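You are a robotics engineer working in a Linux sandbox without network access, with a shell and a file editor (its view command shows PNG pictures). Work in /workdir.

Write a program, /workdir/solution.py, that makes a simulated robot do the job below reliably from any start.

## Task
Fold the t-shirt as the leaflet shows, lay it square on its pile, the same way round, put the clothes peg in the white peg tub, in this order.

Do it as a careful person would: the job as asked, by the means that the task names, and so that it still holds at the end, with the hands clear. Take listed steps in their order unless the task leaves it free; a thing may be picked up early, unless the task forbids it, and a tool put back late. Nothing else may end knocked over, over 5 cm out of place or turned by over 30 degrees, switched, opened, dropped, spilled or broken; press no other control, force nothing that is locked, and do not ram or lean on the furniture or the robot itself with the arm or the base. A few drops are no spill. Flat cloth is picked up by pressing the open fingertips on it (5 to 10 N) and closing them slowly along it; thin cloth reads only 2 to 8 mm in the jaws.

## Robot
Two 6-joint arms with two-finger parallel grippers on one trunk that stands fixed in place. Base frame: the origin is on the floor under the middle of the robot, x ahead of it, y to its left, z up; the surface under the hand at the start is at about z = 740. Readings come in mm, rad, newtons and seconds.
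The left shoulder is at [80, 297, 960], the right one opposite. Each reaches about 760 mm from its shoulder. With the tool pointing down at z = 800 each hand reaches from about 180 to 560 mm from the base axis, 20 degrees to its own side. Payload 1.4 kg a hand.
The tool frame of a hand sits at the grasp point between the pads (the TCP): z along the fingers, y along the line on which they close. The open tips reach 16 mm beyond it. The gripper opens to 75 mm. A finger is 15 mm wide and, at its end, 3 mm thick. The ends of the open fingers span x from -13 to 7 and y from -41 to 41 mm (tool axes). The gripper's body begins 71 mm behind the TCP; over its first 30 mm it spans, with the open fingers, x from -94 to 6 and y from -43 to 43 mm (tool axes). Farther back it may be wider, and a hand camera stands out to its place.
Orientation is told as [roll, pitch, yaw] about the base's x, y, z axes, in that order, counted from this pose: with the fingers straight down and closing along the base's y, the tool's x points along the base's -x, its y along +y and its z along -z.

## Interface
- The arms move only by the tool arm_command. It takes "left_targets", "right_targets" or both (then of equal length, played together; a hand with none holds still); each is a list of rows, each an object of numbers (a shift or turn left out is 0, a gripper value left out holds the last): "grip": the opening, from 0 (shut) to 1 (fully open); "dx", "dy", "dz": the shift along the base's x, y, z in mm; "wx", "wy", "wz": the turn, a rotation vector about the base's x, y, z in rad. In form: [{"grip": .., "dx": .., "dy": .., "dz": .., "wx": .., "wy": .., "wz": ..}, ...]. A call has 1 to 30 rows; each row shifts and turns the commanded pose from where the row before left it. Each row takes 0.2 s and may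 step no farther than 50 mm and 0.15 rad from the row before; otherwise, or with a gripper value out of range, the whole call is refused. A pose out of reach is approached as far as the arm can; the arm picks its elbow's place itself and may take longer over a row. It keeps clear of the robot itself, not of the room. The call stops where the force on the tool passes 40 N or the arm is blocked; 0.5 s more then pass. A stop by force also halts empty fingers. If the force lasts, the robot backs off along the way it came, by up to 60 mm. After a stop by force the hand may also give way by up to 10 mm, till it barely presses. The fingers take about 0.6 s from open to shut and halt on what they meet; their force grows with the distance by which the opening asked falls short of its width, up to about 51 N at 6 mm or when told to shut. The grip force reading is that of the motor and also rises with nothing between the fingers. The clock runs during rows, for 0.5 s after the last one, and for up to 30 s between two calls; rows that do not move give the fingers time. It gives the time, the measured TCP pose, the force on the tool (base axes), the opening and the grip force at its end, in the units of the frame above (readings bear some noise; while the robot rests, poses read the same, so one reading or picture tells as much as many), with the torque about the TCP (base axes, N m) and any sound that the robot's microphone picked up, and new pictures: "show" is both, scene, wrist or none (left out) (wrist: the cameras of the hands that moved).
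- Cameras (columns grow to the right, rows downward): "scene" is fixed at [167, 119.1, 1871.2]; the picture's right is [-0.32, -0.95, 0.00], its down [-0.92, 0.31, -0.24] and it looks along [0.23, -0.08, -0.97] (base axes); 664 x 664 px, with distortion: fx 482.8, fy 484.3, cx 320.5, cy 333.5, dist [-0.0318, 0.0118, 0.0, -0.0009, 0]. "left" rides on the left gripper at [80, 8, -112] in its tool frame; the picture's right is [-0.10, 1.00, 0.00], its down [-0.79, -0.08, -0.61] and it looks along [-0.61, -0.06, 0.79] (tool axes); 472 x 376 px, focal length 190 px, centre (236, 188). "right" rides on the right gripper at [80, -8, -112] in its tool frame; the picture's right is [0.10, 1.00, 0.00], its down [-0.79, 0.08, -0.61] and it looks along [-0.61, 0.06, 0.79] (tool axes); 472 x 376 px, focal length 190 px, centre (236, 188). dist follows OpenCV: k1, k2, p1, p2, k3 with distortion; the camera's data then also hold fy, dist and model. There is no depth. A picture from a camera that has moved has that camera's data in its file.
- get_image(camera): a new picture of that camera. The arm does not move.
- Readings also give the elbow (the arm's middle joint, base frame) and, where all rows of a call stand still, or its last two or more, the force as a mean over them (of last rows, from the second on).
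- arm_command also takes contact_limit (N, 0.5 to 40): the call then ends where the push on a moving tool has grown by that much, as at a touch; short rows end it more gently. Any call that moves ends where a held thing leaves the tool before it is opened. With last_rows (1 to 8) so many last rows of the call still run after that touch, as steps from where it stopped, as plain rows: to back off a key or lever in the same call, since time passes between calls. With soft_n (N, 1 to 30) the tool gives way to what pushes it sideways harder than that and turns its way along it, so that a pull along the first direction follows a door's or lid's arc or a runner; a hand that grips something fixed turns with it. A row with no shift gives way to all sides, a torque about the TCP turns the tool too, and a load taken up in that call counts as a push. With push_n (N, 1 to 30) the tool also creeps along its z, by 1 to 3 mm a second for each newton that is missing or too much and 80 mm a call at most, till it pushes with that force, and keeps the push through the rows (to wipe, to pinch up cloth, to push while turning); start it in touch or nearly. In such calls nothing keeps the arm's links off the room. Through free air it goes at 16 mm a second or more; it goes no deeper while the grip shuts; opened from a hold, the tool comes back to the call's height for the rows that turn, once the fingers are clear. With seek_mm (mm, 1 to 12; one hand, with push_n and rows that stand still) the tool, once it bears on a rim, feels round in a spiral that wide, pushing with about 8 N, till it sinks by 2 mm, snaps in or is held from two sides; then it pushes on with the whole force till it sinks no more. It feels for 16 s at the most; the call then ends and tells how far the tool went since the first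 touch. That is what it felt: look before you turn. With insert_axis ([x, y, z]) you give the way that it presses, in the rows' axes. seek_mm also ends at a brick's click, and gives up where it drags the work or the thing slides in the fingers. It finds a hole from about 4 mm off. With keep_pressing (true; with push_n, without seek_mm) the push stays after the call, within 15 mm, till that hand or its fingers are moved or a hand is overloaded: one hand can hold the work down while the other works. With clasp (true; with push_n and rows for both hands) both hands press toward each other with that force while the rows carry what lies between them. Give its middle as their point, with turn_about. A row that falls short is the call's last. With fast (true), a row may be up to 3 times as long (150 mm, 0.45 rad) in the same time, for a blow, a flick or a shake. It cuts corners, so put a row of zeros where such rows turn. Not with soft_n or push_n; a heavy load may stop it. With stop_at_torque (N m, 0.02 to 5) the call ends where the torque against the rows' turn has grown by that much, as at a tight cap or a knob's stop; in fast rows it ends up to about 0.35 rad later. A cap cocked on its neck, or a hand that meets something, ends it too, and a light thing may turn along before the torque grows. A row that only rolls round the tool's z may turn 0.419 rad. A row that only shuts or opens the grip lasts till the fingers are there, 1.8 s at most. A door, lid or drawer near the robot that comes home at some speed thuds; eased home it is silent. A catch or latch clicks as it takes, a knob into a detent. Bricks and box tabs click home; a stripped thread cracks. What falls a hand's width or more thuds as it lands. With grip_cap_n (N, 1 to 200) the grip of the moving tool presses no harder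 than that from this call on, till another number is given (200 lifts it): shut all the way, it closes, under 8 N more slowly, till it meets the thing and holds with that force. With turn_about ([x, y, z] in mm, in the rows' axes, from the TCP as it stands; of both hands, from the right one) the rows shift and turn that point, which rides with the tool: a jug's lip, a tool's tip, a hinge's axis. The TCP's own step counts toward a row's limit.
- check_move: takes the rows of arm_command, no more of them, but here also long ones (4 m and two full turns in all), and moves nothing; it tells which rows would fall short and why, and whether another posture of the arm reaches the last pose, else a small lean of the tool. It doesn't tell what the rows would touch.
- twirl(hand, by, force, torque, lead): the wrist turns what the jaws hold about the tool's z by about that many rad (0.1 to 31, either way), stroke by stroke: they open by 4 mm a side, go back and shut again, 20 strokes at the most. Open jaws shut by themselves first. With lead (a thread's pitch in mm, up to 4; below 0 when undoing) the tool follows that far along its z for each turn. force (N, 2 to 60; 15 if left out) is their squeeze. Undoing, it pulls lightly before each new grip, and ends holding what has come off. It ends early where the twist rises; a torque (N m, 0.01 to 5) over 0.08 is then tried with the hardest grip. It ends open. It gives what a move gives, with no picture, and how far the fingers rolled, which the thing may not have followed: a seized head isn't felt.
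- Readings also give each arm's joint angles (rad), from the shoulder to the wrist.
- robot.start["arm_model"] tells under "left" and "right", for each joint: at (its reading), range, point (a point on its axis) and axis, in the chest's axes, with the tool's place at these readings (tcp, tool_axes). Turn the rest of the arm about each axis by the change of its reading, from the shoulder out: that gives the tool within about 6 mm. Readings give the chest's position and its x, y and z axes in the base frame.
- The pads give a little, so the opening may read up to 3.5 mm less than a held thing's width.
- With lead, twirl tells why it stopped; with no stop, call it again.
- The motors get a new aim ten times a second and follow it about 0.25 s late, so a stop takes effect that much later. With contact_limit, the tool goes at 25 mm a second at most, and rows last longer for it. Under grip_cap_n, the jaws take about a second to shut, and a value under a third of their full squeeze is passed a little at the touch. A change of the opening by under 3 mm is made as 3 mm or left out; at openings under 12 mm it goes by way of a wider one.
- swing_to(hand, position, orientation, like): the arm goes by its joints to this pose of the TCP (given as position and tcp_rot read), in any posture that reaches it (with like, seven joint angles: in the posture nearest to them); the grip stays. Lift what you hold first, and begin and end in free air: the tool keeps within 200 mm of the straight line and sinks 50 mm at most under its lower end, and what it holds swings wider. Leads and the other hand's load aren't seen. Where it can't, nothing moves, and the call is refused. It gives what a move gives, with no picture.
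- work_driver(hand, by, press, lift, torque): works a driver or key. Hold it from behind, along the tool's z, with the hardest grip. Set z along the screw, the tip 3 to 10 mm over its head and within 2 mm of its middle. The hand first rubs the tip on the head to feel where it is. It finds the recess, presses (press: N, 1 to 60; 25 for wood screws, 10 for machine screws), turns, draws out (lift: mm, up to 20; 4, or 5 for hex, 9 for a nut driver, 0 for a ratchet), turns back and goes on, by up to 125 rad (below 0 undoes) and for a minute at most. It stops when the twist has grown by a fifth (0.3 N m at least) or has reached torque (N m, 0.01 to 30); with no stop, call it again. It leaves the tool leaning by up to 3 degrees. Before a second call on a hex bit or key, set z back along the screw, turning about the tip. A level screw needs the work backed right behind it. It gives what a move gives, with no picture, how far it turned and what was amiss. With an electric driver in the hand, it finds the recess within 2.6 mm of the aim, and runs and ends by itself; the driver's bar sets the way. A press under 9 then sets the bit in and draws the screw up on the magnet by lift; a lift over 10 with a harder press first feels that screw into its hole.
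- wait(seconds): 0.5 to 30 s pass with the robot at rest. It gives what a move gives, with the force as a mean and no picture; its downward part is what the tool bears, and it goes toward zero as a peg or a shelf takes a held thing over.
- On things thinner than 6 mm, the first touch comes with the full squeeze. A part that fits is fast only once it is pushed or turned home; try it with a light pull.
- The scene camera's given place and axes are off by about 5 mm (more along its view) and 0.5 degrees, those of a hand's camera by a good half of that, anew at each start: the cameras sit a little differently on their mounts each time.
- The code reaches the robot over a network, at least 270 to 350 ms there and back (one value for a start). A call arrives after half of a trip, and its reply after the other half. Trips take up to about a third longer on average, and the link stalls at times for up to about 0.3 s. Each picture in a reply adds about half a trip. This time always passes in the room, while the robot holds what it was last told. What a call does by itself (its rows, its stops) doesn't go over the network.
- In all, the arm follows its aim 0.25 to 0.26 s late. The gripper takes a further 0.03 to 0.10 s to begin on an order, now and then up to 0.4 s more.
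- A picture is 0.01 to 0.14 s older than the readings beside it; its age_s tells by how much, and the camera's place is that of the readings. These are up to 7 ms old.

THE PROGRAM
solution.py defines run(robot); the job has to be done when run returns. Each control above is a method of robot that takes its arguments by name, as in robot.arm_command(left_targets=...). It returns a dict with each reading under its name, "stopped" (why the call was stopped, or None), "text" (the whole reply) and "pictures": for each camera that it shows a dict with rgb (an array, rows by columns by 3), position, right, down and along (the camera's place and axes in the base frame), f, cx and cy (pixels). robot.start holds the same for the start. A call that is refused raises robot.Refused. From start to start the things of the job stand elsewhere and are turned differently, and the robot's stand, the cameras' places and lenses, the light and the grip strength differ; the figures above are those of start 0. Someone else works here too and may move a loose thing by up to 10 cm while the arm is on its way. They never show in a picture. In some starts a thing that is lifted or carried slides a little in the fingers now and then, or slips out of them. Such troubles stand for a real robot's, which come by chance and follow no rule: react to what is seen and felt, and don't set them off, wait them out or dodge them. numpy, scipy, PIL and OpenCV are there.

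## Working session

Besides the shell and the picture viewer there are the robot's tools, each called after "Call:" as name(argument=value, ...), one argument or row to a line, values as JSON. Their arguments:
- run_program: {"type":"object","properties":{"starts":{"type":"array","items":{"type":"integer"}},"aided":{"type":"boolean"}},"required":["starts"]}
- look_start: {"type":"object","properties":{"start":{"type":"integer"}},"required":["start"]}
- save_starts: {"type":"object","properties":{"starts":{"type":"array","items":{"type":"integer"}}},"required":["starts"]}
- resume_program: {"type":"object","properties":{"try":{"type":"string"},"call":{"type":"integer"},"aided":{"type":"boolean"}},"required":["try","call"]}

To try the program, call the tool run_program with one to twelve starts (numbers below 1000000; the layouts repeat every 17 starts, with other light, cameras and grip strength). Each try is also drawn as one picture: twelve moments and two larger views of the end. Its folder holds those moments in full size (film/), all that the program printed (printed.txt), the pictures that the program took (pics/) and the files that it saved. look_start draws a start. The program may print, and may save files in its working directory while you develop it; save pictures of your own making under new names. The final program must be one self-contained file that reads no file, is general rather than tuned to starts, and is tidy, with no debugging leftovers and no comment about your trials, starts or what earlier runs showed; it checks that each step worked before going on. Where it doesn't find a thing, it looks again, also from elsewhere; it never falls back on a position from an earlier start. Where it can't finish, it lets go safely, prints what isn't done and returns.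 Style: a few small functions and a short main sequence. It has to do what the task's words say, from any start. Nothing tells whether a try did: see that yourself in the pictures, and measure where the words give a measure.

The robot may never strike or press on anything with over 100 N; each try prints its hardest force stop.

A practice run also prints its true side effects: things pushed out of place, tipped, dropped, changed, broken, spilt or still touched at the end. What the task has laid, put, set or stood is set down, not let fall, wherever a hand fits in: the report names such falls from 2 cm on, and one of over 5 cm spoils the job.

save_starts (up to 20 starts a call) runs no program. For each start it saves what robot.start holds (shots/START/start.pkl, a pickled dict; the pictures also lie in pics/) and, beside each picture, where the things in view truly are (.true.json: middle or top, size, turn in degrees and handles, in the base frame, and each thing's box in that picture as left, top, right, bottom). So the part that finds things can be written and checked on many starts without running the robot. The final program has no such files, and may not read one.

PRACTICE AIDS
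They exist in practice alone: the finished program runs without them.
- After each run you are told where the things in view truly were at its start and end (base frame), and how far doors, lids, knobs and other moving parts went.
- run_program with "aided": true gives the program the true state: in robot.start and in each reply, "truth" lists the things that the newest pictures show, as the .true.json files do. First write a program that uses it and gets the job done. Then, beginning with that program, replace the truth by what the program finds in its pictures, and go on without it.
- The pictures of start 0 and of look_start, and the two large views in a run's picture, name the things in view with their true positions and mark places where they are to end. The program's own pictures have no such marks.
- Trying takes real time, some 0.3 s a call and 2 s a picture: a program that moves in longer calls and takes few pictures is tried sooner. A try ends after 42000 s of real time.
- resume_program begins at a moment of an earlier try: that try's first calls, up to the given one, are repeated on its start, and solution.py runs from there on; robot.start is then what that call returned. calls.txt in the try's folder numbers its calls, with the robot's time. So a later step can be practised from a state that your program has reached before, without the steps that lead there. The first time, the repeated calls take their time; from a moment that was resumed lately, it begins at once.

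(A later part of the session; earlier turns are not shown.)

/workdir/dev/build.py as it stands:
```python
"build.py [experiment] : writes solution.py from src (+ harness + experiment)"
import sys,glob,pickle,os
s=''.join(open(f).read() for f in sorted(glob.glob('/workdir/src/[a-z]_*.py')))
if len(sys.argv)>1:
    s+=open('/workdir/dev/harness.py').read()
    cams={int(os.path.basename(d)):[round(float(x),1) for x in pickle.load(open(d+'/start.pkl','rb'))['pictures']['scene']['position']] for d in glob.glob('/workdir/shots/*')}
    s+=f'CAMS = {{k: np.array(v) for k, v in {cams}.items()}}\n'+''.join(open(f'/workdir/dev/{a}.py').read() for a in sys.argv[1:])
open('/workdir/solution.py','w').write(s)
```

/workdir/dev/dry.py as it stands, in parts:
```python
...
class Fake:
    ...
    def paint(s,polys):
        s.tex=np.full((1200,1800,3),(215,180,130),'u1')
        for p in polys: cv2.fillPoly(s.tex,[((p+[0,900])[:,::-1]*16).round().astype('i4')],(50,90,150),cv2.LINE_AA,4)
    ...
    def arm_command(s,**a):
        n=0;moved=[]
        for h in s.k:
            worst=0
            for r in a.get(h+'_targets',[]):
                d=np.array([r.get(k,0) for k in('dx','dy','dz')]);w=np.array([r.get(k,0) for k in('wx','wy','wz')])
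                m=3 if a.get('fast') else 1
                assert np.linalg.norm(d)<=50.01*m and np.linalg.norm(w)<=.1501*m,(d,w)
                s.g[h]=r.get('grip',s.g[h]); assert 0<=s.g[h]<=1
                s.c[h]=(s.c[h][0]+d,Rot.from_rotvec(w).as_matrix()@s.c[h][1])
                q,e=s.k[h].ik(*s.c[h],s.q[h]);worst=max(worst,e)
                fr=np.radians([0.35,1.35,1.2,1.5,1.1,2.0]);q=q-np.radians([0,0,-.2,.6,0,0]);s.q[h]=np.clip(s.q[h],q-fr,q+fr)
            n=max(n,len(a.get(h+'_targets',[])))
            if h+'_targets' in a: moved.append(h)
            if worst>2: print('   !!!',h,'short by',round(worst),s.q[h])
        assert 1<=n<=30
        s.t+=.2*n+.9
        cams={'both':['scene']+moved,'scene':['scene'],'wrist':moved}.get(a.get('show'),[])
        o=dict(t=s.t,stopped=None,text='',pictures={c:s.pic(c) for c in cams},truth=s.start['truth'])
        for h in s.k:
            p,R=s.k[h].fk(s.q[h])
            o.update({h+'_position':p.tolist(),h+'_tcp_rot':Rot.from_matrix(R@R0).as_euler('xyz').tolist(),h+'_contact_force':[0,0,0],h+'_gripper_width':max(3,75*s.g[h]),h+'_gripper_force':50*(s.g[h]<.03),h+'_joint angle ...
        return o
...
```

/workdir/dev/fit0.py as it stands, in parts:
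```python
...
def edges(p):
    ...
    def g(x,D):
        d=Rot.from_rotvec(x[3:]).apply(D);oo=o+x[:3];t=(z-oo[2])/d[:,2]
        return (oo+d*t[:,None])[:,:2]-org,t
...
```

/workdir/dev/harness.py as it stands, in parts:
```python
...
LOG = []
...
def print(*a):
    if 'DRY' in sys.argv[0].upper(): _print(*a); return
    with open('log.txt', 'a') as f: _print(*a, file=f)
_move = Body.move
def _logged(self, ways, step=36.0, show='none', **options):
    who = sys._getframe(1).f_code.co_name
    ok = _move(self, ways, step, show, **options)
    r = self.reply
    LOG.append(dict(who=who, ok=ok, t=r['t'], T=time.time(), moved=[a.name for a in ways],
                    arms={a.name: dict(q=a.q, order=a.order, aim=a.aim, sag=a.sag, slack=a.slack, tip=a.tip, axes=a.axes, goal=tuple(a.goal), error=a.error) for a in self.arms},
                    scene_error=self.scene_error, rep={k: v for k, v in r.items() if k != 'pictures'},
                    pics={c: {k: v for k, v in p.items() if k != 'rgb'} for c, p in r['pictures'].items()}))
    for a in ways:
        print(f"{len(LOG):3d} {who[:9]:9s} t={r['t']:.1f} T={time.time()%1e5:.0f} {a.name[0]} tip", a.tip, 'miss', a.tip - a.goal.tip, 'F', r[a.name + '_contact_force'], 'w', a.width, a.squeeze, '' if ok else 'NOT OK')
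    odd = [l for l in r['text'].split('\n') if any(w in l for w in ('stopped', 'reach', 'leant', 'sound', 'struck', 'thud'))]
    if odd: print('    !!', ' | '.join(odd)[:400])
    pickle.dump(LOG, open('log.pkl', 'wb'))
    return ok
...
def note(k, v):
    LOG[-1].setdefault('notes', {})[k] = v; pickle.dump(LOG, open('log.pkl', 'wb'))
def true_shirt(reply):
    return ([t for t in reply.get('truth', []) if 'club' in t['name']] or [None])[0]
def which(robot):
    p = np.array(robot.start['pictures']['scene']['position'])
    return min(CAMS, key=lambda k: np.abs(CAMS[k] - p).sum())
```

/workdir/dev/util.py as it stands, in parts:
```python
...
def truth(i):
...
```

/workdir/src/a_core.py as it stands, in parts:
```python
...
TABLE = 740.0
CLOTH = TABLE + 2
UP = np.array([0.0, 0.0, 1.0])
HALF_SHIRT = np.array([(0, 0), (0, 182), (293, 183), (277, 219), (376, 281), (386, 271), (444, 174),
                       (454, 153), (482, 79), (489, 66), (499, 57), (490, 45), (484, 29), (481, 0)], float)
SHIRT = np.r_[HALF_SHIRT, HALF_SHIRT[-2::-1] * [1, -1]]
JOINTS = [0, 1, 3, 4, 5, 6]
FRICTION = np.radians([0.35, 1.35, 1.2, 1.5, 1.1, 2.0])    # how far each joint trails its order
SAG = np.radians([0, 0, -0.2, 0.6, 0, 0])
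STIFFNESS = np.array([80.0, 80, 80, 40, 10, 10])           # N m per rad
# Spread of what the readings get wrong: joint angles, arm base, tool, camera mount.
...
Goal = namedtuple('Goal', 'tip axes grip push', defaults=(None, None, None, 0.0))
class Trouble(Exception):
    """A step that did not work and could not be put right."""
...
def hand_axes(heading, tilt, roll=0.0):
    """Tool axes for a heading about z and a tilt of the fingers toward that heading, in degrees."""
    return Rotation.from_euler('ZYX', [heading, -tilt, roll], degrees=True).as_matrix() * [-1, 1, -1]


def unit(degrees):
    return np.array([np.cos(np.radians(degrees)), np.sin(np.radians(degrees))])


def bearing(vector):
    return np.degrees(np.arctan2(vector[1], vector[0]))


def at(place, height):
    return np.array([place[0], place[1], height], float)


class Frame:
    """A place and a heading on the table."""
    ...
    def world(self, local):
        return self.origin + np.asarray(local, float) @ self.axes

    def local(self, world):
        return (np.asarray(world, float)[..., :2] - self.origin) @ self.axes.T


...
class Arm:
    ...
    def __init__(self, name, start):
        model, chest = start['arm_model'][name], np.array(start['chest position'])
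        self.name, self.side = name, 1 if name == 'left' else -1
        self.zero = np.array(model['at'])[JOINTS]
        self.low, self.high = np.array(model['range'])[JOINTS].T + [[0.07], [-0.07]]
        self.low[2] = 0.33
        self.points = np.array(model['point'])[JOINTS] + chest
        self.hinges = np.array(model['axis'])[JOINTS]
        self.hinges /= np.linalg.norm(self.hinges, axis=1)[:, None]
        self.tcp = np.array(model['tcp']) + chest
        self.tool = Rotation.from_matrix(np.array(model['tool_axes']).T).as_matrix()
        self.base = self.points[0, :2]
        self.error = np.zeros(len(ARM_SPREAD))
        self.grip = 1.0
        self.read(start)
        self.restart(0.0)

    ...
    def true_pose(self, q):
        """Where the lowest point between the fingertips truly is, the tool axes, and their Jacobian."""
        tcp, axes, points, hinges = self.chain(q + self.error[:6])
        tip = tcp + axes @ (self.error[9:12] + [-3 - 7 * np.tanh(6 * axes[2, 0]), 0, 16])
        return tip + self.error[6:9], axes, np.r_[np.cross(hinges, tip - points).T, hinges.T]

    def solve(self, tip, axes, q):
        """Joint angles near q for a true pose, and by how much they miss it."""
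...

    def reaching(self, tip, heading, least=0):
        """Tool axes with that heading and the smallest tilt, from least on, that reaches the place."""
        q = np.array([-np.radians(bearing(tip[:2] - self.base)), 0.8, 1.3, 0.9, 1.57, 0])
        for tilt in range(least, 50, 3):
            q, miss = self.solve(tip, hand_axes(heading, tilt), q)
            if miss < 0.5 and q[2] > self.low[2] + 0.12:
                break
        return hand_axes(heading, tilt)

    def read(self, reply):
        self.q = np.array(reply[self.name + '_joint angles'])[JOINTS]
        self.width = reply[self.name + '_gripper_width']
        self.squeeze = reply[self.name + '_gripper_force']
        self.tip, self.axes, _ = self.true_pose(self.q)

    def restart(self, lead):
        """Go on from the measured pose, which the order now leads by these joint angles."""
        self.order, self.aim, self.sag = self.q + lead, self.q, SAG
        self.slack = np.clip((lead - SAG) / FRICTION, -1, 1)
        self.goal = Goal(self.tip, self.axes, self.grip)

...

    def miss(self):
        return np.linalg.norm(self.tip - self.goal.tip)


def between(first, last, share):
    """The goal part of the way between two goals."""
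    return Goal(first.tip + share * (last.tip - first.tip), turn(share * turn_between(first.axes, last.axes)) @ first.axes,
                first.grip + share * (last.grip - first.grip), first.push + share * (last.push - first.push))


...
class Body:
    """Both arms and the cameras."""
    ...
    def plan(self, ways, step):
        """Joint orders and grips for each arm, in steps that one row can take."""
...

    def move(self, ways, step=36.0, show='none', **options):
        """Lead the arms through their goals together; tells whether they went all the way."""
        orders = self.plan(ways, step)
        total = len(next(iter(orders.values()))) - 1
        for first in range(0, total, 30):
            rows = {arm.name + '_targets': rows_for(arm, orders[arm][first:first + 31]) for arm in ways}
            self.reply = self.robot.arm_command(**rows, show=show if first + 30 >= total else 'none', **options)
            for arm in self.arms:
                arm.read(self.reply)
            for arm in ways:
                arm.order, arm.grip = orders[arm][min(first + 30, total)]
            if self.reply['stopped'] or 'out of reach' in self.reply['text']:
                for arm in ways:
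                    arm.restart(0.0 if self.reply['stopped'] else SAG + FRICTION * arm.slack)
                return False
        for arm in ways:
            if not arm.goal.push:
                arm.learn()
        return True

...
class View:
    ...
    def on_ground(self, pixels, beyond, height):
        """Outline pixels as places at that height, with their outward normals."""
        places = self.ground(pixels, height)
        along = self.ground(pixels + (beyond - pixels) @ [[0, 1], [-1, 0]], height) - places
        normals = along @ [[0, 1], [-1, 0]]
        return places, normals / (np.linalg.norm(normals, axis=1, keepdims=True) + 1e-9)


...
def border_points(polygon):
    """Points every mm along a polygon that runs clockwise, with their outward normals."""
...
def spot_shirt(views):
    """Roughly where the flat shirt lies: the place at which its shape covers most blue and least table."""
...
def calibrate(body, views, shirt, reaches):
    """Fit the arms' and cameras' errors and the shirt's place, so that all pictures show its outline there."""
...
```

View /workdir/v/a.png

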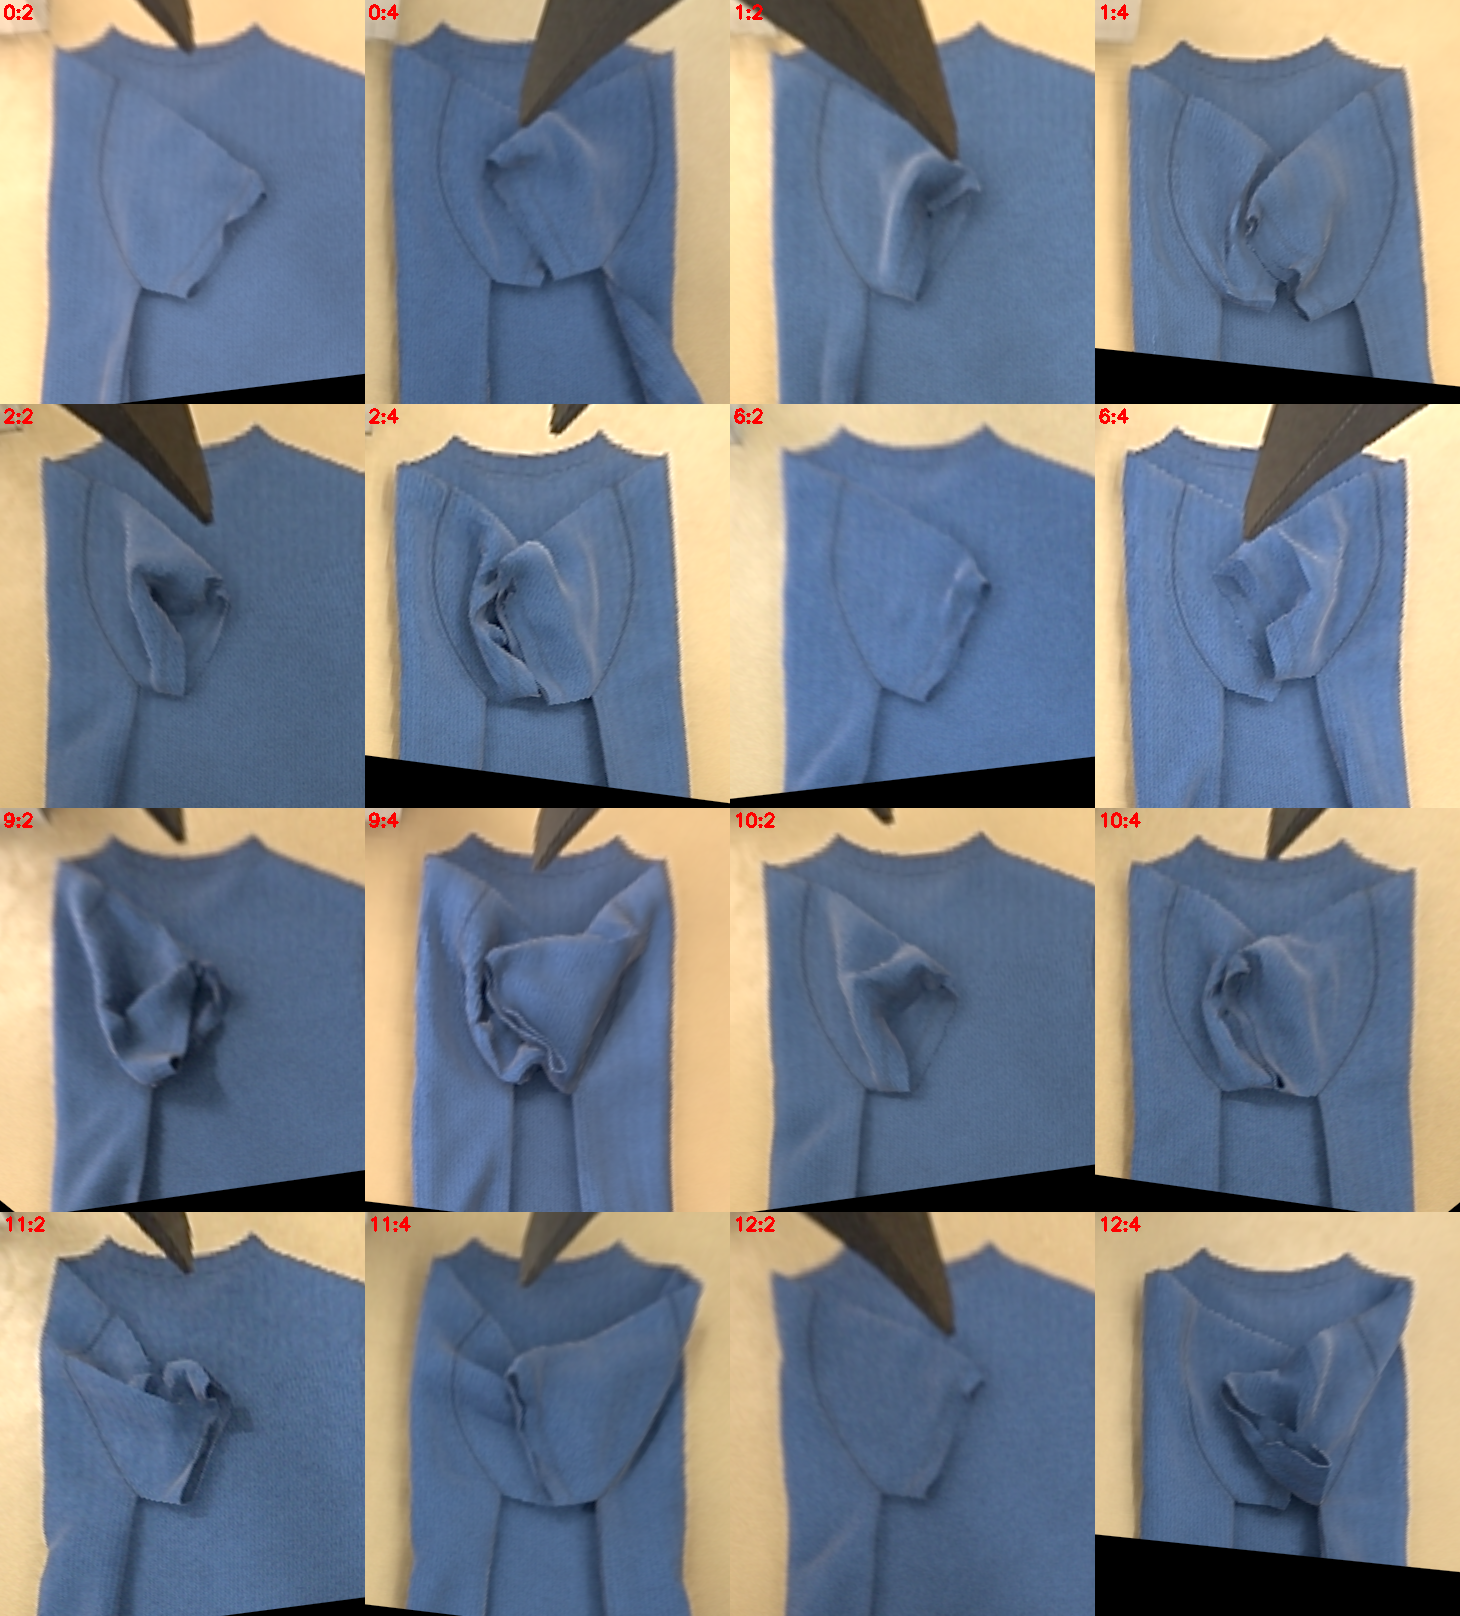

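```bash
cd /workdir; grep -h -A1 'sleeve' runs/005_start{6,9,12,7}/log.txt | grep sleeve; grep -h refit runs/005_start*/log.txt | tr '\n' ';' | sed 's/\(\.[0-9]\)[0-9]*/\1/g'
python3 - <<'E'
p='src/a_core.py';s=open(p).read()
s=s.replace("""FRICTION = np.radians([0.35, 1.35, 1.2, 1.5, 1.1, 2.0])    # how far each joint trails its order
SAG = np.radians([0, 0, -0.2, 0.6, 0, 0])
""","""# How far each joint trails its order, going backward and going forward.
LAG = np.radians([[-0.4, -1.4, -0.85, -0.8, -0.75, -0.85], [0.4, 1.25, 0.6, 0.75, 0.7, 0.8]])
""")
s=s.replace("self.low[2] = 0.33","self.low[2] = 0.5")
old=s[s.index("    def reaching("):s.index("    def read(self")]
new='''    def reaches(self, tip, axes):
        """Whether the arm takes that pose with its elbow still well bent."""
        q, miss = self.solve(tip, axes, np.array([-np.radians(bearing(tip[:2] - self.base)), 0.8, 1.3, 0.9, 1.57, 0]))
        return miss < 0.5 and q[2] > 0.8

    def tilt_for(self, tips, heading, least=0, most=45, roll=0.0):
        """The smallest tilt with which the arm reaches all these places."""
        return next((tilt for tilt in np.arange(least, most, 4)
                     if all(self.reaches(tip, hand_axes(heading, tilt, roll)) for tip in tips)), most)

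'''
s=s.replace(old,new)
old=s[s.index("    def restart("):s.index("    def miss(self")]
new='''    def lead(self):
        return self.lag.mean(0) + self.slack * (self.lag[1] - self.lag[0]) / 2

    def restart(self, leading):
        """Go on from the measured pose, which the order either leads as usual or has been set to."""
        self.lag, self.slack = LAG, self.slack if leading else np.zeros(6)
        self.order, self.aim = self.q + leading * self.lead(), self.q
        self.goal = Goal(self.tip, self.axes, self.grip)

    def next_order(self, goal):
        """The joint order that brings the tool to the goal and presses it down with the goal's push."""
        q, _ = self.solve(goal.tip, goal.axes, self.aim)
        if goal.push:
            q = q - self.true_pose(q)[2][2] * goal.push / 1000 / STIFFNESS
        self.slack = np.clip(self.slack + (q - self.aim) / 0.003, -1, 1)
        self.aim, self.goal = q, goal
        return q + self.lead()

    def learn(self):
        """At rest in free air, what is left between aim and reading goes into the next order."""
        left, edge = self.aim - self.q, np.abs(self.slack) > 0.99
        share = np.where(np.array([[-1], [1]]) * self.slack > 0, 1.0, 0.5)
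        self.lag = np.clip(self.lag + edge * share * left, LAG - 0.03, LAG + 0.03)
        self.lag[1] = np.maximum(self.lag[1], self.lag[0] + 0.004)
        self.slack = np.clip(2 * (self.order - self.q - self.lag.mean(0)) / (self.lag[1] - self.lag[0]), -1, 1)
        self.aim = self.q

'''
s=s.replace(old,new)
s=s.replace("        self.grip = 1.0\n        self.read(start)\n        self.restart(0.0)","        self.grip = 1.0\n        self.read(start)\n        self.restart(False)")
s=s.replace("arm.restart(0.0 if self.reply['stopped'] else SAG + FRICTION * arm.slack)","arm.restart(not self.reply['stopped'])")
s=s.replace("""    def move(self, ways, step=36.0, show='none', **options):
        \"\"\"Lead the arms through their goals together; tells whether they went all the way.\"\"\"
        orders = self.plan(ways, step)
""","""    def move(self, ways, step=36.0, show='none', settle=False, **options):
        \"\"\"Lead the arms through their goals together; tells whether they went all the way.\"\"\"
        orders = self.plan({arm: way + [Goal()] * 2 * settle for arm, way in ways.items()}, step)
""")
s=s.replace("""        for arm in ways:
            if not arm.goal.push:
                arm.learn()
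""","""        for arm in ways if settle else ():
            arm.learn()
""")
open(p,'w').write(s)
p='dev/harness.py';s=open(p).read()
s=s.replace("show='none', **options):","show='none', settle=False, **options):").replace("step, show, **options)","step, show, settle, **options)").replace("sag=a.sag","lag=a.lag")
open(p,'w').write(s)
p='dev/dry.py';s=open(p).read()
s=s.replace("fr=np.radians([0.35,1.35,1.2,1.5,1.1,2.0]);q=q-np.radians([0,0,-.2,.6,0,0])","fr=np.radians([0.42,1.4,.85,.85,.77,.85])")
open(p,'w').write(s)
E
cat > src/b_cloth.py <<'E'


# ---------------------------------------------------------------- looking

def rest_goal(arm):
    return Goal(np.array([250.0, arm.side * 470, 1000]), hand_axes(arm.side * 25, 0), 1.0)


def look(body, spots):
    """Pictures from the hands' cameras.  spots gives each hand a place for its tips, a heading and the least tilt."""
    ways = {arm: [Goal(at(arm.goal.tip, max(arm.goal.tip[2], TABLE + 130))),
                  Goal(tip, hand_axes(heading, arm.tilt_for([tip], heading, tilt)), 1.0)] for arm, (tip, heading, tilt) in spots.items()}
    body.move(ways, step=44, show='wrist', settle=True)
    return body.views()


def look_at(body, frame, u, v=135, height=210, tilt=-8, heading=0):
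    """Pictures from both hands, held on either side of a frame's middle line."""
    return look(body, {arm: (at(frame.world((u, arm.side * v)), TABLE + height), arm.side * heading, tilt) for arm in body.arms})


def survey(body):
    """Find the flat shirt and calibrate both arms on its outline."""
    views = body.views()
    shirt = spot_shirt(views)
    if shirt is None:
        raise Trouble('the flat t-shirt was not found')
    shirt, _ = calibrate(body, views, shirt, [40, 30, 25, 20, 15, 10, 7, 5, 3])
    for spot in (225, 160, 210, 10, -10), (160, 190, 160, 15, -60), (100, 180, 150, -25, 0), (280, 220, 200, -5, 20), (350, 150, 140, 30, -10):
        views += look_at(body, shirt, *spot)
        shirt, matched = calibrate(body, views, shirt, [15, 10, 6, 4, 3, 2, 2])
    return shirt, matched


def outline_of(views, height):
    """Places on the cloth's outline with their outward normals, from steep enough lines of sight."""
    places, normals = [np.zeros((0, 2))], [np.zeros((0, 2))]
    for view in views:
        pixels, beyond = view.outline()
        if len(pixels):
            found, facing = view.on_ground(pixels, beyond, height)
            sight = (found - view.place[:2]) / (view.place[2] - height)
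            keep = np.linalg.norm(sight, axis=1) < 1.7
            places.append(found[keep])
            normals.append(facing[keep])
    return np.vstack(places), np.vstack(normals)


def refit(frame, polygon, outline, reaches=(35, 25, 18, 12, 8, 5, 3, 3)):
    """Shift and turn a frame till the polygon lies on the outline; also the share of it that was seen."""
    (points, normals), (places, facing) = border_points(polygon), outline
    if not len(places):
        return frame, 0.0
    middle = points.mean(0)
    for reach in reaches:
        tree = cKDTree(np.c_[places, 3 * reach * facing])
        lever, normal, pivot = (points - middle) @ frame.axes, normals @ frame.axes, frame.world(middle)
        far, nearest = tree.query(np.c_[pivot + lever, 3 * reach * normal])
        rows = np.c_[normal, lever[:, 0] * normal[:, 1] - lever[:, 1] * normal[:, 0]]
        weighted = rows.T * (1 + (far / reach) ** 2) ** -2
        change = np.linalg.solve(weighted @ rows + np.diag([1, 1, 3e4]), weighted @ ((places[nearest] - pivot - lever) * normal).sum(1))
        heading = frame.heading + np.degrees(change[2])
        frame = Frame(Frame(pivot + change[:2], heading).world(-middle), heading)
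    return frame, np.mean(cKDTree(places).query(frame.world(points))[0] < 5)


def fit_box(frame, size, outline):
    """The rectangle, near the given one, along which the outline runs: its frame in the middle, its size, and how well it was seen."""
    size = np.array(size, float)
    for reach in 70, 45, 30, 20, 14, 14:
        places, facing = frame.local(outline[0]), outline[1] @ frame.axes.T
        sides, slopes, seen = np.outer(size / 2, [-1, 1]), [], []
        for axis, end in (0, 0), (0, 1), (1, 0), (1, 1):
            along, across = places[:, 1 - axis], places[:, axis]
            near = (facing[:, axis] * (2 * end - 1) > 0.75) & (np.abs(across - sides[axis, end]) < reach)
            bands = np.linspace(-0.44, 0.44, 9) * size[1 - axis]
            marks = np.array([((a + b) / 2, np.median(across[inside])) for a, b in zip(bands, bands[1:])
                              if (inside := near & (along > a) & (along < b)).sum() > 3]).reshape(-1, 2)
            seen.append(len(marks) / 8)
            if len(marks) > 1:
                sides[axis, end] = np.median(marks[:, 1])
                slopes += [((2 * axis - 1) * (b[1] - a[1]) / (b[0] - a[0])) for i, a in enumerate(marks) for b in marks[i + 1:] if b[0] - a[0] > 70]
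        frame = Frame(frame.world(sides.mean(1)), frame.heading + (np.degrees(np.median(slopes)) if slopes else 0))
        size = sides[:, 1] - sides[:, 0]
    return frame, size, min(seen)


# ---------------------------------------------------------------- handling cloth

def hover(body, aims, level):
    """Bring each hand to its goal from above, correcting on the way, till it is a finger's breadth over the level."""
    body.move({arm: [Goal(at(aim.tip, level + 100), aim.axes, aim.grip), Goal(at(aim.tip, level + 65))] for arm, aim in aims.items()}, step=42)
    for height in 45, 32, 24, 18:
        body.move({arm: [Goal(at(aim.tip, level + height))] for arm, aim in aims.items()}, step=9, settle=True)
        if height < 40 and all(arm.miss() < 2.5 for arm in aims):
            break


def pinch(body, edges, bite, level=CLOTH, push=7.0, margin=4.0, show='none'):
    """Pinch up cloth across its edge.  edges gives each hand a place on the edge, the way out from there, and its axes."""
    opening = bite + margin
    aims = {arm: Goal(at(place + (margin - opening / 2) * out, level), axes, opening / 75) for arm, (place, out, axes) in edges.items()}
    hover(body, aims, level)
    shares = np.linspace(0, 1, 1 + int(opening // 5))[1:]
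    body.move({arm: [aim, Goal(push=push / 2), Goal(push=push), Goal(push=push)]
               + [Goal(aim.tip - at(edges[arm][1], 0) * share * opening / 2, None, aim.grip * (1 - share), push) for share in shares]
               + [Goal(push=push)] * 2 for arm, aim in aims.items()}, step=13, show=show)


def arch(arm, end, axes, peak, count=10):
    """Goals that carry what the hand holds over to the end, like a page."""
    first, last = Goal(arm.goal.tip, arm.goal.axes, 0.0), Goal(end, axes, 0.0)
    goals = [between(first, last, share) for share in np.linspace(0, 1, count + 1)[1:]]
    rises = [peak * min(1, 2.4 * share, 2.4 * (1 - share)) for share in np.linspace(0, 1, count + 1)[1:]]
    return [Goal(first.tip + 8 * UP)] + [Goal(goal.tip + (rise + 6 * (rise > 0)) * UP, goal.axes) for goal, rise in zip(goals, rises)]


def let_go(body, ways, rake=25.0, opening=30.0):
    """Open the fingers and draw each hand along its way and up, which unrolls the pinched edge."""
    body.move({arm: [Goal(arm.goal.tip), Goal(arm.goal.tip + at(opening / 4 * way, 0), grip=opening / 150),
                     Goal(arm.goal.tip + at(opening / 2 * way, 1), grip=opening / 75), Goal(),
                     Goal(arm.goal.tip + at((opening / 2 + rake / 2) * way, 4)), Goal(arm.goal.tip + at((opening / 2 + rake) * way, 12)),
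                     Goal(arm.goal.tip + at((opening / 2 + rake) * way, 80))] for arm, way in ways.items()}, step=36)
E
cat > dev/x2.py <<'E'
#          hem u, bite | cuff, bite, peak, roll | rake | hem fold | turn
VAR = {0: (45, 32, 28, 30, .8, 0, 25, 'two', 'fold', 40),
       1: (60, 32, 28, 30, .8, 0, 0, 'two', 'side', 40),
       2: (45, 32, 18, 30, .7, 0, 25, 'one', 'fold', 46),
       3: (30, 32, 28, 30, .7, 4, 25, 'two', 'scoop', 1),
       5: (60, 36, 38, 34, .8, 0, 25, 'one', 'side', 46),
       6: (45, 36, 28, 34, .8, 4, 25, 'two', 'fold', 34),
       7: (45, 32, 18, 34, .8, 4, 0, 'two', 'scoop', 0),
       8: (60, 32, 28, 26, .7, 4, 25, 'one', 'scoop', 1),
       9: (45, 28, 38, 30, .7, 4, 25, 'two', 'fold', 46),
       10: (75, 32, 28, 30, .9, 0, 25, 'two', 'side', 34),
       11: (45, 32, 18, 26, .8, 0, 25, 'two', 'scoop', 1),
       12: (60, 36, 28, 34, .7, 0, 0, 'two', 'fold', 40)}
SLEEVE = np.array([(293, 183), (277, 219), (376, 281), (386, 271), (420, 214)], float)
NECK = np.r_[[(474, 100)], HALF_SHIRT[8:], HALF_SHIRT[-2:7:-1] * [1, -1], [(474, -100)]]
def park(body, frame):
    body.move({a: [Goal(at(a.goal.tip, max(a.goal.tip[2], 900))), rest_goal(a)] for a in body.arms}, show='scene', settle=True)
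    note('shirt', (frame.origin, frame.heading))
    t = true_shirt(body.reply); print('   truth', t and {k: v for k, v in t.items() if k not in ('box', 'name')})
def aside(body, arm):
    body.move({arm: [Goal(at(arm.goal.tip, max(arm.goal.tip[2], 900))), rest_goal(arm)]}, step=44)
def flip(body, arm, shirt, fold, place, out, cloth, cloth_out, bite, peak, least, rake, roll=0):
    s = arm.side
    aside(body, body.right if s > 0 else body.left)
    inner = np.array(cloth) - bite * np.array(cloth_out)
    end = at(shirt.world((inner[0], s * (2 * fold + 8) - inner[1])), TABLE + 12)
    h0, h1 = bearing(out) - s * 90, shirt.heading - (bearing(cloth_out) - s * 90)
    t1 = arm.tilt_for([end + at(-s * shirt.axes[1] * 30, 10)], h1, least)
    t0 = arm.tilt_for([at(place, CLOTH), at(place, CLOTH + 60)], h0, max(least, t1 - 20))
    t1 = max(t1, t0 - 10)
    print('   flip', place, round(h0), t0, '->', end, round(h1), t1)
    pinch(body, {arm: (place, out, hand_axes(h0, t0, -s * roll))}, bite)
    body.move({arm: arch(arm, end, hand_axes(h1, t1), peak * abs(abs(inner[1]) - fold))}, step=40, show='wrist', settle=True)
    let_go(body, {arm: -s * shirt.axes[1]}, rake)
def fold_side(body, arm, shirt, fold, V):
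    u, bite1, cuff, bite2, peak, roll, rake = V[:7]; s = arm.side
    flip(body, arm, shirt, fold, shirt.world((u, s * 182)), s * shirt.axes[1], (u, s * 182), (0, s), bite1, .7, -25 if u < 70 else -15, rake, roll)
    views = look(body, {arm: (at(shirt.world((330, s * 225)), 910), 0, -5)})
    poly = SLEEVE if s > 0 else (SLEEVE * [1, -1])[::-1]
    guess = Frame(Frame(shirt.world((305, s * 225)), shirt.heading + s * 10).world((-340, -s * 245)), shirt.heading + s * 10)
    sleeve, seen = refit(guess, poly, outline_of(views, CLOTH))
    print('   sleeve', shirt.local(sleeve.world((376, s * 281))), round(sleeve.heading - shirt.heading), seen); note('sleeve', (sleeve.origin, sleeve.heading))
    cout = unit(122) * [1, s]; cpt = np.array([376, s * 281]) - cuff * unit(32) * [1, s]
    flip(body, arm, shirt, fold, sleeve.world(cpt), cout @ sleeve.axes, cpt, cout, bite2, peak, 0, rake, roll)
def see_strip(body, shirt):
    views = look_at(body, shirt, 130, tilt=-12) + look_at(body, shirt, 330)
    return outline_of(views, TABLE + 4)
def slide(body, strip, by):
    aims = {}
    for a in body.arms:
        p = at(strip.world((40, a.side * 78)), TABLE + 5); h = -a.side * 35
        aims[a] = Goal(p, hand_axes(h, a.tilt_for([p + at(by, 0), p + 60 * UP], h, 20)), 0.25)
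    hover(body, aims, TABLE + 10)
    body.move({a: [g, Goal(push=4), Goal(push=4), Goal(g.tip + at(by, 0), push=4), Goal(push=4), Goal(g.tip + at(by, 15)), Goal(g.tip + at(by, 40))] for a, g in aims.items()}, step=14)
def fold_hem(body, strip, size, mode):
    hem = Frame(strip.world((-size[0] / 2, 0)), strip.heading); bite = 32
    if mode == 'two': hands = {a: a.side * (size[1] / 2 - 38) for a in body.arms}
    else:
        a = body.left if hem.origin[1] > -10 else body.right; hands = {a: 0}; aside(body, body.right if a is body.left else body.left)
    tilt = 30 if mode == 'two' else 20
    ax = lambda a, fr, roll=0: hand_axes(fr.heading - a.side * 90, tilt, a.side * roll)
    body.move({a: [Goal(at(hem.world((110, v + a.side * 25)), 900), ax(a, hem))] for a, v in hands.items()})
    pinch(body, {a: (hem.world((0, v)), -hem.axes[0], ax(a, hem)) for a, v in hands.items()}, bite, TABLE + 3, 8)
    back = 200 - hem.origin[0]
    body.move({a: [Goal(arm_up := a.goal.tip + 10 * UP)] + [Goal(at(hem.world((u, v)), TABLE + z), ax(a, hem, r)) for u, z, r in
                   ((bite, 60, 0), (back + 15, 160, 8), (back, 240, 15))] for a, v in hands.items()}, step=36, show='both')
    body.move({a: [Goal(at(hem.world((u, v)), TABLE + z), ax(a, hem, r)) for u, z, r in ((back + 90, 215, 8), (back + 180, 150, 0))] for a, v in hands.items()}, step=36, show='both', settle=True)
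    t = true_shirt(body.reply); print('   truth', t['own_corners'], t['neck'])
    outline = outline_of([v for v in body.views() if v.arm], CLOTH)
    neck, seen = max((refit(Frame(hem.world((-d, 0)), hem.heading), NECK, outline) for d in (90, 130, 170, 210)), key=lambda r: r[1])
    print('   neck', neck.world((484, 0)), neck.heading, seen, 'true', CONV(t['neck']))
    if np.linalg.norm(neck.world((484, 0)) - CONV(t['neck'])) > 15: neck = Frame(CONV(t['neck']) - 484 * hem.axes[0], hem.heading)
    mid = hem.local(neck.world((490, 0))); top = Frame(neck.world((490, 0)), hem.heading + np.degrees(mid[1] / 400))
    ends = {a: at(top.world((-bite - 6, v)), TABLE + 24) for a, v in hands.items()}
    rolls = {a: next((r for r in range(-15, 45, 5) if a.reaches(ends[a] + at(top.axes[0] * 30, 10), ax(a, top, r))), 45) for a in hands}
    print('   ends', list(ends.values()), list(rolls.values()))
    body.move({a: [Goal(ends[a] + at(-top.axes[0] * 35, 50), ax(a, top, rolls[a])), Goal(ends[a])] for a in hands}, step=26, show='both', settle=True)
    let_go(body, {a: top.axes[0] for a in hands})
    return Frame(top.world((-120, 0)), top.heading)
def see_pack(body, pack, size=(250, 210)):
    views = look_at(body, pack, -20, tilt=-8) + look_at(body, pack, 70, tilt=-8)
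    pack, size, seen = fit_box(pack, size, outline_of(views, TABLE + 6))
    print('   pack', pack.origin, pack.heading, size, seen); note('pack', (pack.origin, pack.heading, size))
    return pack, size
def transfer(body, pack, size, pile, mode, par):
    L = body.left; top = 781
    if mode == 'fold':
        bite = par; place = pack.world((-size[0] / 2, 0)); h = pack.heading - 90; span = size[0] - bite
        tilt = L.tilt_for([at(place + 20 * pack.axes[0], CLOTH + z) for z in (0, 80)], h, 0)
        body.move({L: [Goal(at(place + [70, 0], 920), hand_axes(h, tilt))]})
        pinch(body, {L: (place, -pack.axes[0], hand_axes(h, tilt))}, bite, TABLE + 4, 10, 6, show='wrist')
        p = L.goal.tip; f = pack.axes[0]
        body.move({L: [Goal(p + 12 * UP), Goal(p + at(50 * f, 120)), Goal(p + at(70 * f, span + 55), hand_axes(h, tilt, 10))]}, step=34, show='both')
        H = pile.heading + 90; far = size[0] / 2
        hang = at(pile.world((far + 10, 0)), top + span + 22)
        body.move({L: [Goal(hang, hand_axes(H, tilt, -25))]}, step=40, show='both') if 0 else None
        mid = Goal(at((hang[:2] + L.goal.tip[:2]) / 2 + [25, 0], hang[2]), hand_axes((h + H) / 2, tilt + 12, 0))
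        body.move({L: [mid, Goal(hang, hand_axes(H, tilt, -28))]}, step=42, show='both')
        way, eu = -pile.axes[0], -size[0] / 2 + bite + 2
        path = [Goal(at(pile.world((u, 0)), top + z), hand_axes(H, tilt, r)) for u, z, r in
                ((far - 25, span - 12, -22), (far - 95, span - 72, -15), ((far - 95 + eu) / 2, (span - 72) / 2 + 8, -10), (eu + 20, 32, -5), (eu, 18, 0))]
    else:
        place = pack.world((0, size[1] / 2)); out = pack.axes[1]; h = pack.heading
        tilt = L.tilt_for([at(place, CLOTH + z) for z in (0, 80)], h, 0)
        if mode == 'side':
            bite = par
            pinch(body, {L: (place, out, hand_axes(h, tilt))}, bite, TABLE + 4, 10, 6, show='wrist')
        else:
            bite = 25; axes = hand_axes(h, tilt, -40); c = axes[:, 1]; w = 55; R = body.right
            if par:
                p = at(pack.world((-20, -55)), TABLE + 8); hold = Goal(p, hand_axes(55, R.tilt_for([p], 55, 28)), 0.4)
                hover(body, {R: hold}, TABLE + 20); body.move({R: [hold, Goal(push=4)]}, step=15)
            low = at(place + 14 * out, TABLE + 1); aim = Goal(low - (w / 2 + 2) * c, axes, w / 75)
            hover(body, {L: aim}, aim.tip[2])
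            deep = aim.tip - at(out * 46, 0)
            body.move({L: [aim, Goal(push=3), Goal(push=3), Goal(deep, push=3), Goal(push=3)]}, step=11, show='wrist')
            body.move({L: [Goal(deep + c * (w / 2 - 3) * k, None, w / 75 * (1 - k), 2) for k in (.25, .5, .75, 1)] + [Goal(push=2)] * 2}, show='wrist')
            if par: aside(body, R)
        p = L.goal.tip; span = size[1] - bite
        body.move({L: [Goal(p + 12 * UP), Goal(p + at(-35 * out, 110), hand_axes(h, tilt, -15 * (mode != 'side'))), Goal(p + at(-40 * out, span + 60), hand_axes(h, tilt))]}, step=34, show='both')
        H = pile.heading; far = size[1] / 2; way, ev = -pile.axes[1], -size[1] / 2 + bite + 2
        body.move({L: [Goal(at(pile.world((0, far + 10)), top + span + 22), hand_axes(H, tilt))]}, step=42, show='both')
        path = [Goal(at(pile.world((0, v)), top + z), hand_axes(H, tilt, r)) for v, z, r in
                ((far - 25, span - 12, 8), (far - 85, span - 62, 22), ((far - 85 + ev) / 2, (span - 62) / 2 + 8, 35), (ev + 18, 30, 48), (ev, 16, 52))]
    body.move({L: path[:3]}, step=28, show='both')
    body.move({L: path[3:]}, step=22, show='both', settle=True)
    if mode == 'fold': let_go(body, {L: way}, 15)
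    else:
        p = L.goal.tip
        body.move({L: [Goal(grip=.16), Goal(), Goal(p + at(way * 25, 4)), Goal(p + at(way * 60, 14)), Goal(p + at(way * 70, 80))]}, step=22)
def run(robot):
    global CONV
    V = VAR[which(robot)]; print('variant', which(robot), V)
    body = Body(robot)
    shirt, matched = survey(body); S0 = shirt
    t0 = true_shirt(robot.start); T = Frame((t0['own_corners'][0][0], t0['neck'][1]), 0)
    CONV = lambda p: S0.world(T.local(p))
    print('shirt', shirt.origin, shirt.heading, matched)
    L, R = body.arms
    for dx, dy, h in ((-20, 0, 0), (90, 0, 0), (20, 60, -40)):
        look(body, {L: (at(shirt.world((180 + dx, 390 + dy)), 990), h, -8), R: (at(shirt.world((190 + dx, -240 - dy)), 930), -h, -8)})
    pt = [t for e in LOG for t in e['rep'].get('truth', []) if 'folded' in t['name'] and t['centre'][2] > 760][-1]
    pile = Frame(CONV(pt['centre']), PILE_YAW(pt) + 90 + S0.heading)
    park(body, shirt)
    fold_side(body, L, shirt, 103, V)
    outline = see_strip(body, shirt); park(body, S0)
    shirt, seen = refit(shirt, SHIRT[len(HALF_SHIRT) - 5:], outline)
    P = shirt.local(outline[0]); k = (outline[1] @ shirt.axes[1] > .8) & (np.abs(P[:, 1] - 104) < 35)
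    edge = [np.median(P[k & (np.abs(P[:, 0] - u) < 40), 1]) for u in (50, 150, 250, 350, 430)]
    print('refit', shirt.origin, shirt.heading, seen, 'left edge', np.array(edge))
    fold_side(body, R, shirt, float(np.clip(np.nan_to_num(207 - np.median(edge), nan=103), 96, 110)), V)
    strip, size, seen = fit_box(Frame(shirt.world((243, 0)), shirt.heading), (486, 208), see_strip(body, shirt)); park(body, S0)
    print('strip', strip.origin, strip.heading, size, seen)
    short = 212 - min(strip.world((-size[0] / 2, v))[0] for v in (-70, 70))
    if short > 3:
        slide(body, strip, strip.axes[0] * (short + 6))
        strip, size, seen = fit_box(Frame(strip.world((short, 0)), strip.heading), size, see_strip(body, shirt))
        print('strip', strip.origin, strip.heading, size, seen)
    park(body, S0)
    pack = fold_hem(body, strip, size, V[7])
    pack, size = see_pack(body, pack); park(body, S0)
    transfer(body, pack, size, pile, *V[8:])
    for u, v, h in ((-20, 0, 0), (90, 0, 0), (20, 60, -40), (20, -170, 60)):
        look(body, {L: (at(pile.world((u, v)), 990 if v > -100 else 860), h, -8 if v > -100 else 15)})
    park(body, S0); note('pile', (pile.origin, pile.heading))
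E
python3 - <<'E'
import sys;sys.path.insert(0,'/workdir/dev')
import util;print(util.truth(1)['pile'])
E
```

```text
   sleeve [352. 256.] 122 134 off 11.86057646680225
   sleeve [ 387.8 -276.5] 62 -121 off 10.702472201924882
   sleeve [344. 248.] 154 140 off 4.608009539852545
   sleeve [ 389.5 -275.5] 63 -121 off 11.942884708180262
   sleeve [350. 259.] 106 133 off 10.632784978603517
   sleeve [ 337.  -246.2] 145 -139 off 12.388828525831304
   sleeve [387. 275.] 62 123 off 1.2139921448846702
   sleeve [ 387.8 -274.8] 65 -125 off 13.030023694094522
refit [164.8  32.9] -0.3 0.6;refit [158.8 -72.6] 0.4 0.6;refit [173.5  36.7] -0.1 0.5;refit [163.  -15.9] -0.4 0.6;refit [ 172.9 -104.3] -1.5 0.6;refit [168.4 -20.4] 0.1 0.6;refit [244.5  88.4] -1.9 0.5;refit [174.6  35.1] -0.4 0.5;refit [169.4  85.2] 0.3 0.6;refit [ 175.4 -105.8] -2.0 0.6;refit [172.6 -59.2] -0.3 0.5;refit [164.8 -62. ] -0.4 0.5;{'name': 'folded blue t-shirt', 'centre': [363.0, 326.0, 771.0], 'size': [215.0, 244.0, 21.0], 'yaw': -76.0, 'tilt': 0, 'foot_top_z': [761.0, 781.0], 'box': [101, 311, 231, 456]}
```

```bash
cd /workdir; python3 - <<'E'
p='dev/harness.py';s=open(p).read()
s+='''def stage(body, frame, u0, u1, w=104):
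    if hasattr(body.robot, 'paint'):
        body.robot.paint([frame.world([(u0, -w), (u1, -w), (u1, w), (u0, w)])])
        true_shirt(body.robot.start)['neck'] = list(frame.world((u1, 0)))
'''
open(p,'w').write(s)
p='dev/x2.py';s=open(p).read()
s=s.replace("PILE_YAW(pt)","pt['yaw']")
s=s.replace("    strip, size, seen = fit_box(Frame(shirt.world((243","    stage(body, shirt, 0, 484)\n    strip, size, seen = fit_box(Frame(shirt.world((243")
s=s.replace("        strip, size, seen = fit_box(Frame(strip.world((short","        stage(body, shirt, short, 484 + short)\n        strip, size, seen = fit_box(Frame(strip.world((short")
s=s.replace("    back = 200 - hem.origin[0]\n","    back = 200 - hem.origin[0]; stage(body, hem, 74, 324)\n")
s=s.replace("        body.move({L: [Goal(hang, hand_axes(H, tilt, -25))]}, step=40, show='both') if 0 else None\n","")
open(p,'w').write(s)
E
cat > dev/flt.awk <<'E'
/miss/{s=$0; sub(/.*miss \[/,"",s); sub(/\].*/,"",s); n=split(s,a," "); if ($2!="pinch" && $2!="slide" && a[1]^2+a[2]^2+a[3]^2>49) print; next} !/truth|flip|sleeve|refit|shirt|neck/{print}
E
python3 dev/build.py x2 && (python3 dev/dry.py 6 7 3 > /tmp/d1.txt 2>&1 & python3 dev/dry.py 12 5 2 > /tmp/d2.txt 2>&1; wait); cat /tmp/d1.txt /tmp/d2.txt | awk -f dev/flt.awk | sed 's/\(\.[0-9]\)[0-9]*/\1/g; s/F \[0, 0, 0\].*//' | cut -c1-150
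```

```text
numpy/_core/fromnumeric.py:3860: RuntimeWarning: Mean of
  return _methods._mean(a, axis=axis, dtype=dtype,
numpy/_core/_methods.py:144: RuntimeWarning: invalid val
  ret = ret.dtype.type(ret / rcount)
== start 6
variant 6 (45, 36, 28, 34, 0.8, 4, 25, 'two', 'fold', 34)
strip [414.   81.7] -0.0 [482.1 206.1] 1.0
strip [452.7  81.7] 0.0 [481.9 206.2] 1.0
   ends [array([504.8, 151.5, 764. ]), array([506.5,  21.4, 764. ])] [-5, 5]
   pack [410.   82.3] 0.0 [248.  203.3] 1.0
== time 231.3
== start 7
variant 7 (45, 32, 18, 34, 0.8, 4, 0, 'two', 'scoop', 0)
strip [ 413.  -116.8] 0.2 [482.1 206.3] 1.0
strip [ 453.2 -116.8] 0.0 [481.9 206.1] 1.0
   ends [array([504.7, -49.5, 764. ]), array([ 505.6, -179.6,  764. ])] [10, -5]
   pack [ 409.5 -115.5] 0.0 [247.7 203.2] 1.0
147 transfer  t=194.8 T=55178 l tip [406.5 -60.4 744.4] miss [ -3.    8.1 -15.6] 
148 transfer  t=196.9 T=55178 l tip [407.4 -44.7 734.7] miss [-2.1  5.  -9.6] 
== time 228.3
== start 3
variant 3 (30, 32, 28, 30, 0.7, 4, 25, 'two', 'scoop', 1)
strip [462.   86.1] 0.0 [481.8 206.2] 1.0
   ends [array([514. , 149.3, 764. ]), array([513.5,  19.1, 764. ])] [-5, 10]
   pack [418.1  88.8] 0.0 [247.8 203.1] 1.0
220 transfer  t=173.4 T=55193 r tip [389.1  25.3 733.7] miss [ -9.1  -8.5 -14.3] 
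224 transfer  t=183.2 T=55193 l tip [414.6 141.4 749.9] miss [ -3.4   5.7 -10.1] 
225 transfer  t=185.3 T=55194 l tip [415.7 157.6 737.7] miss [-2.4  3.1 -6.5] 
== time 220.2
numpy/_core/fromnumeric.py:3860: RuntimeWarning: Mean of
  return _methods._mean(a, axis=axis, dtype=dtype,
numpy/_core/_methods.py:144: RuntimeWarning: invalid val
  ret = ret.dtype.type(ret / rcount)
== start 12
variant 12 (60, 36, 28, 34, 0.7, 0, 0, 'two', 'fold', 40)
strip [ 413.9 -118. ] 0.0 [482.  206.4] 1.0
strip [ 452.6 -117.9] 0.0 [481.9 206.1] 1.0
   ends [array([505.2, -50.8, 764. ]), array([ 506. , -180.9,  764. ])] [10, -5]
   pack [ 409.9 -117. ] -0.0 [247.7 203.2] 1.0
 65 transfer  t=188.7 T=55164 l tip [ 346.8 -102.6  920.8] miss [-9.2 14.4  0.8] 
== time 233.1
== start 5
variant 5 (60, 36, 38, 34, 0.8, 0, 25, 'one', 'side', 46)
strip [412.4  32. ] 0.0 [482.1 206.3] 1.0
strip [453.   32.1] 0.0 [482.  206.2] 1.0
   ends [array([502.8,  32.9, 764. ])] [5]
   pack [409.3  32.9] 0.0 [248.1 203.3] 1.0
== time 223.4
== start 2
variant 2 (45, 32, 18, 30, 0.7, 0, 25, 'one', 'fold', 46)
strip [413.3 -18.3] 0.2 [482.2 206.3] 1.0
strip [453.  -18.2] 0.2 [482.1 206.2] 1.0
   ends [array([503.3, -17.4, 764. ])] [5]
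   pack [409.9 -17.7] 0.0 [248.2 203.3] 1.0
== time 230.8
```

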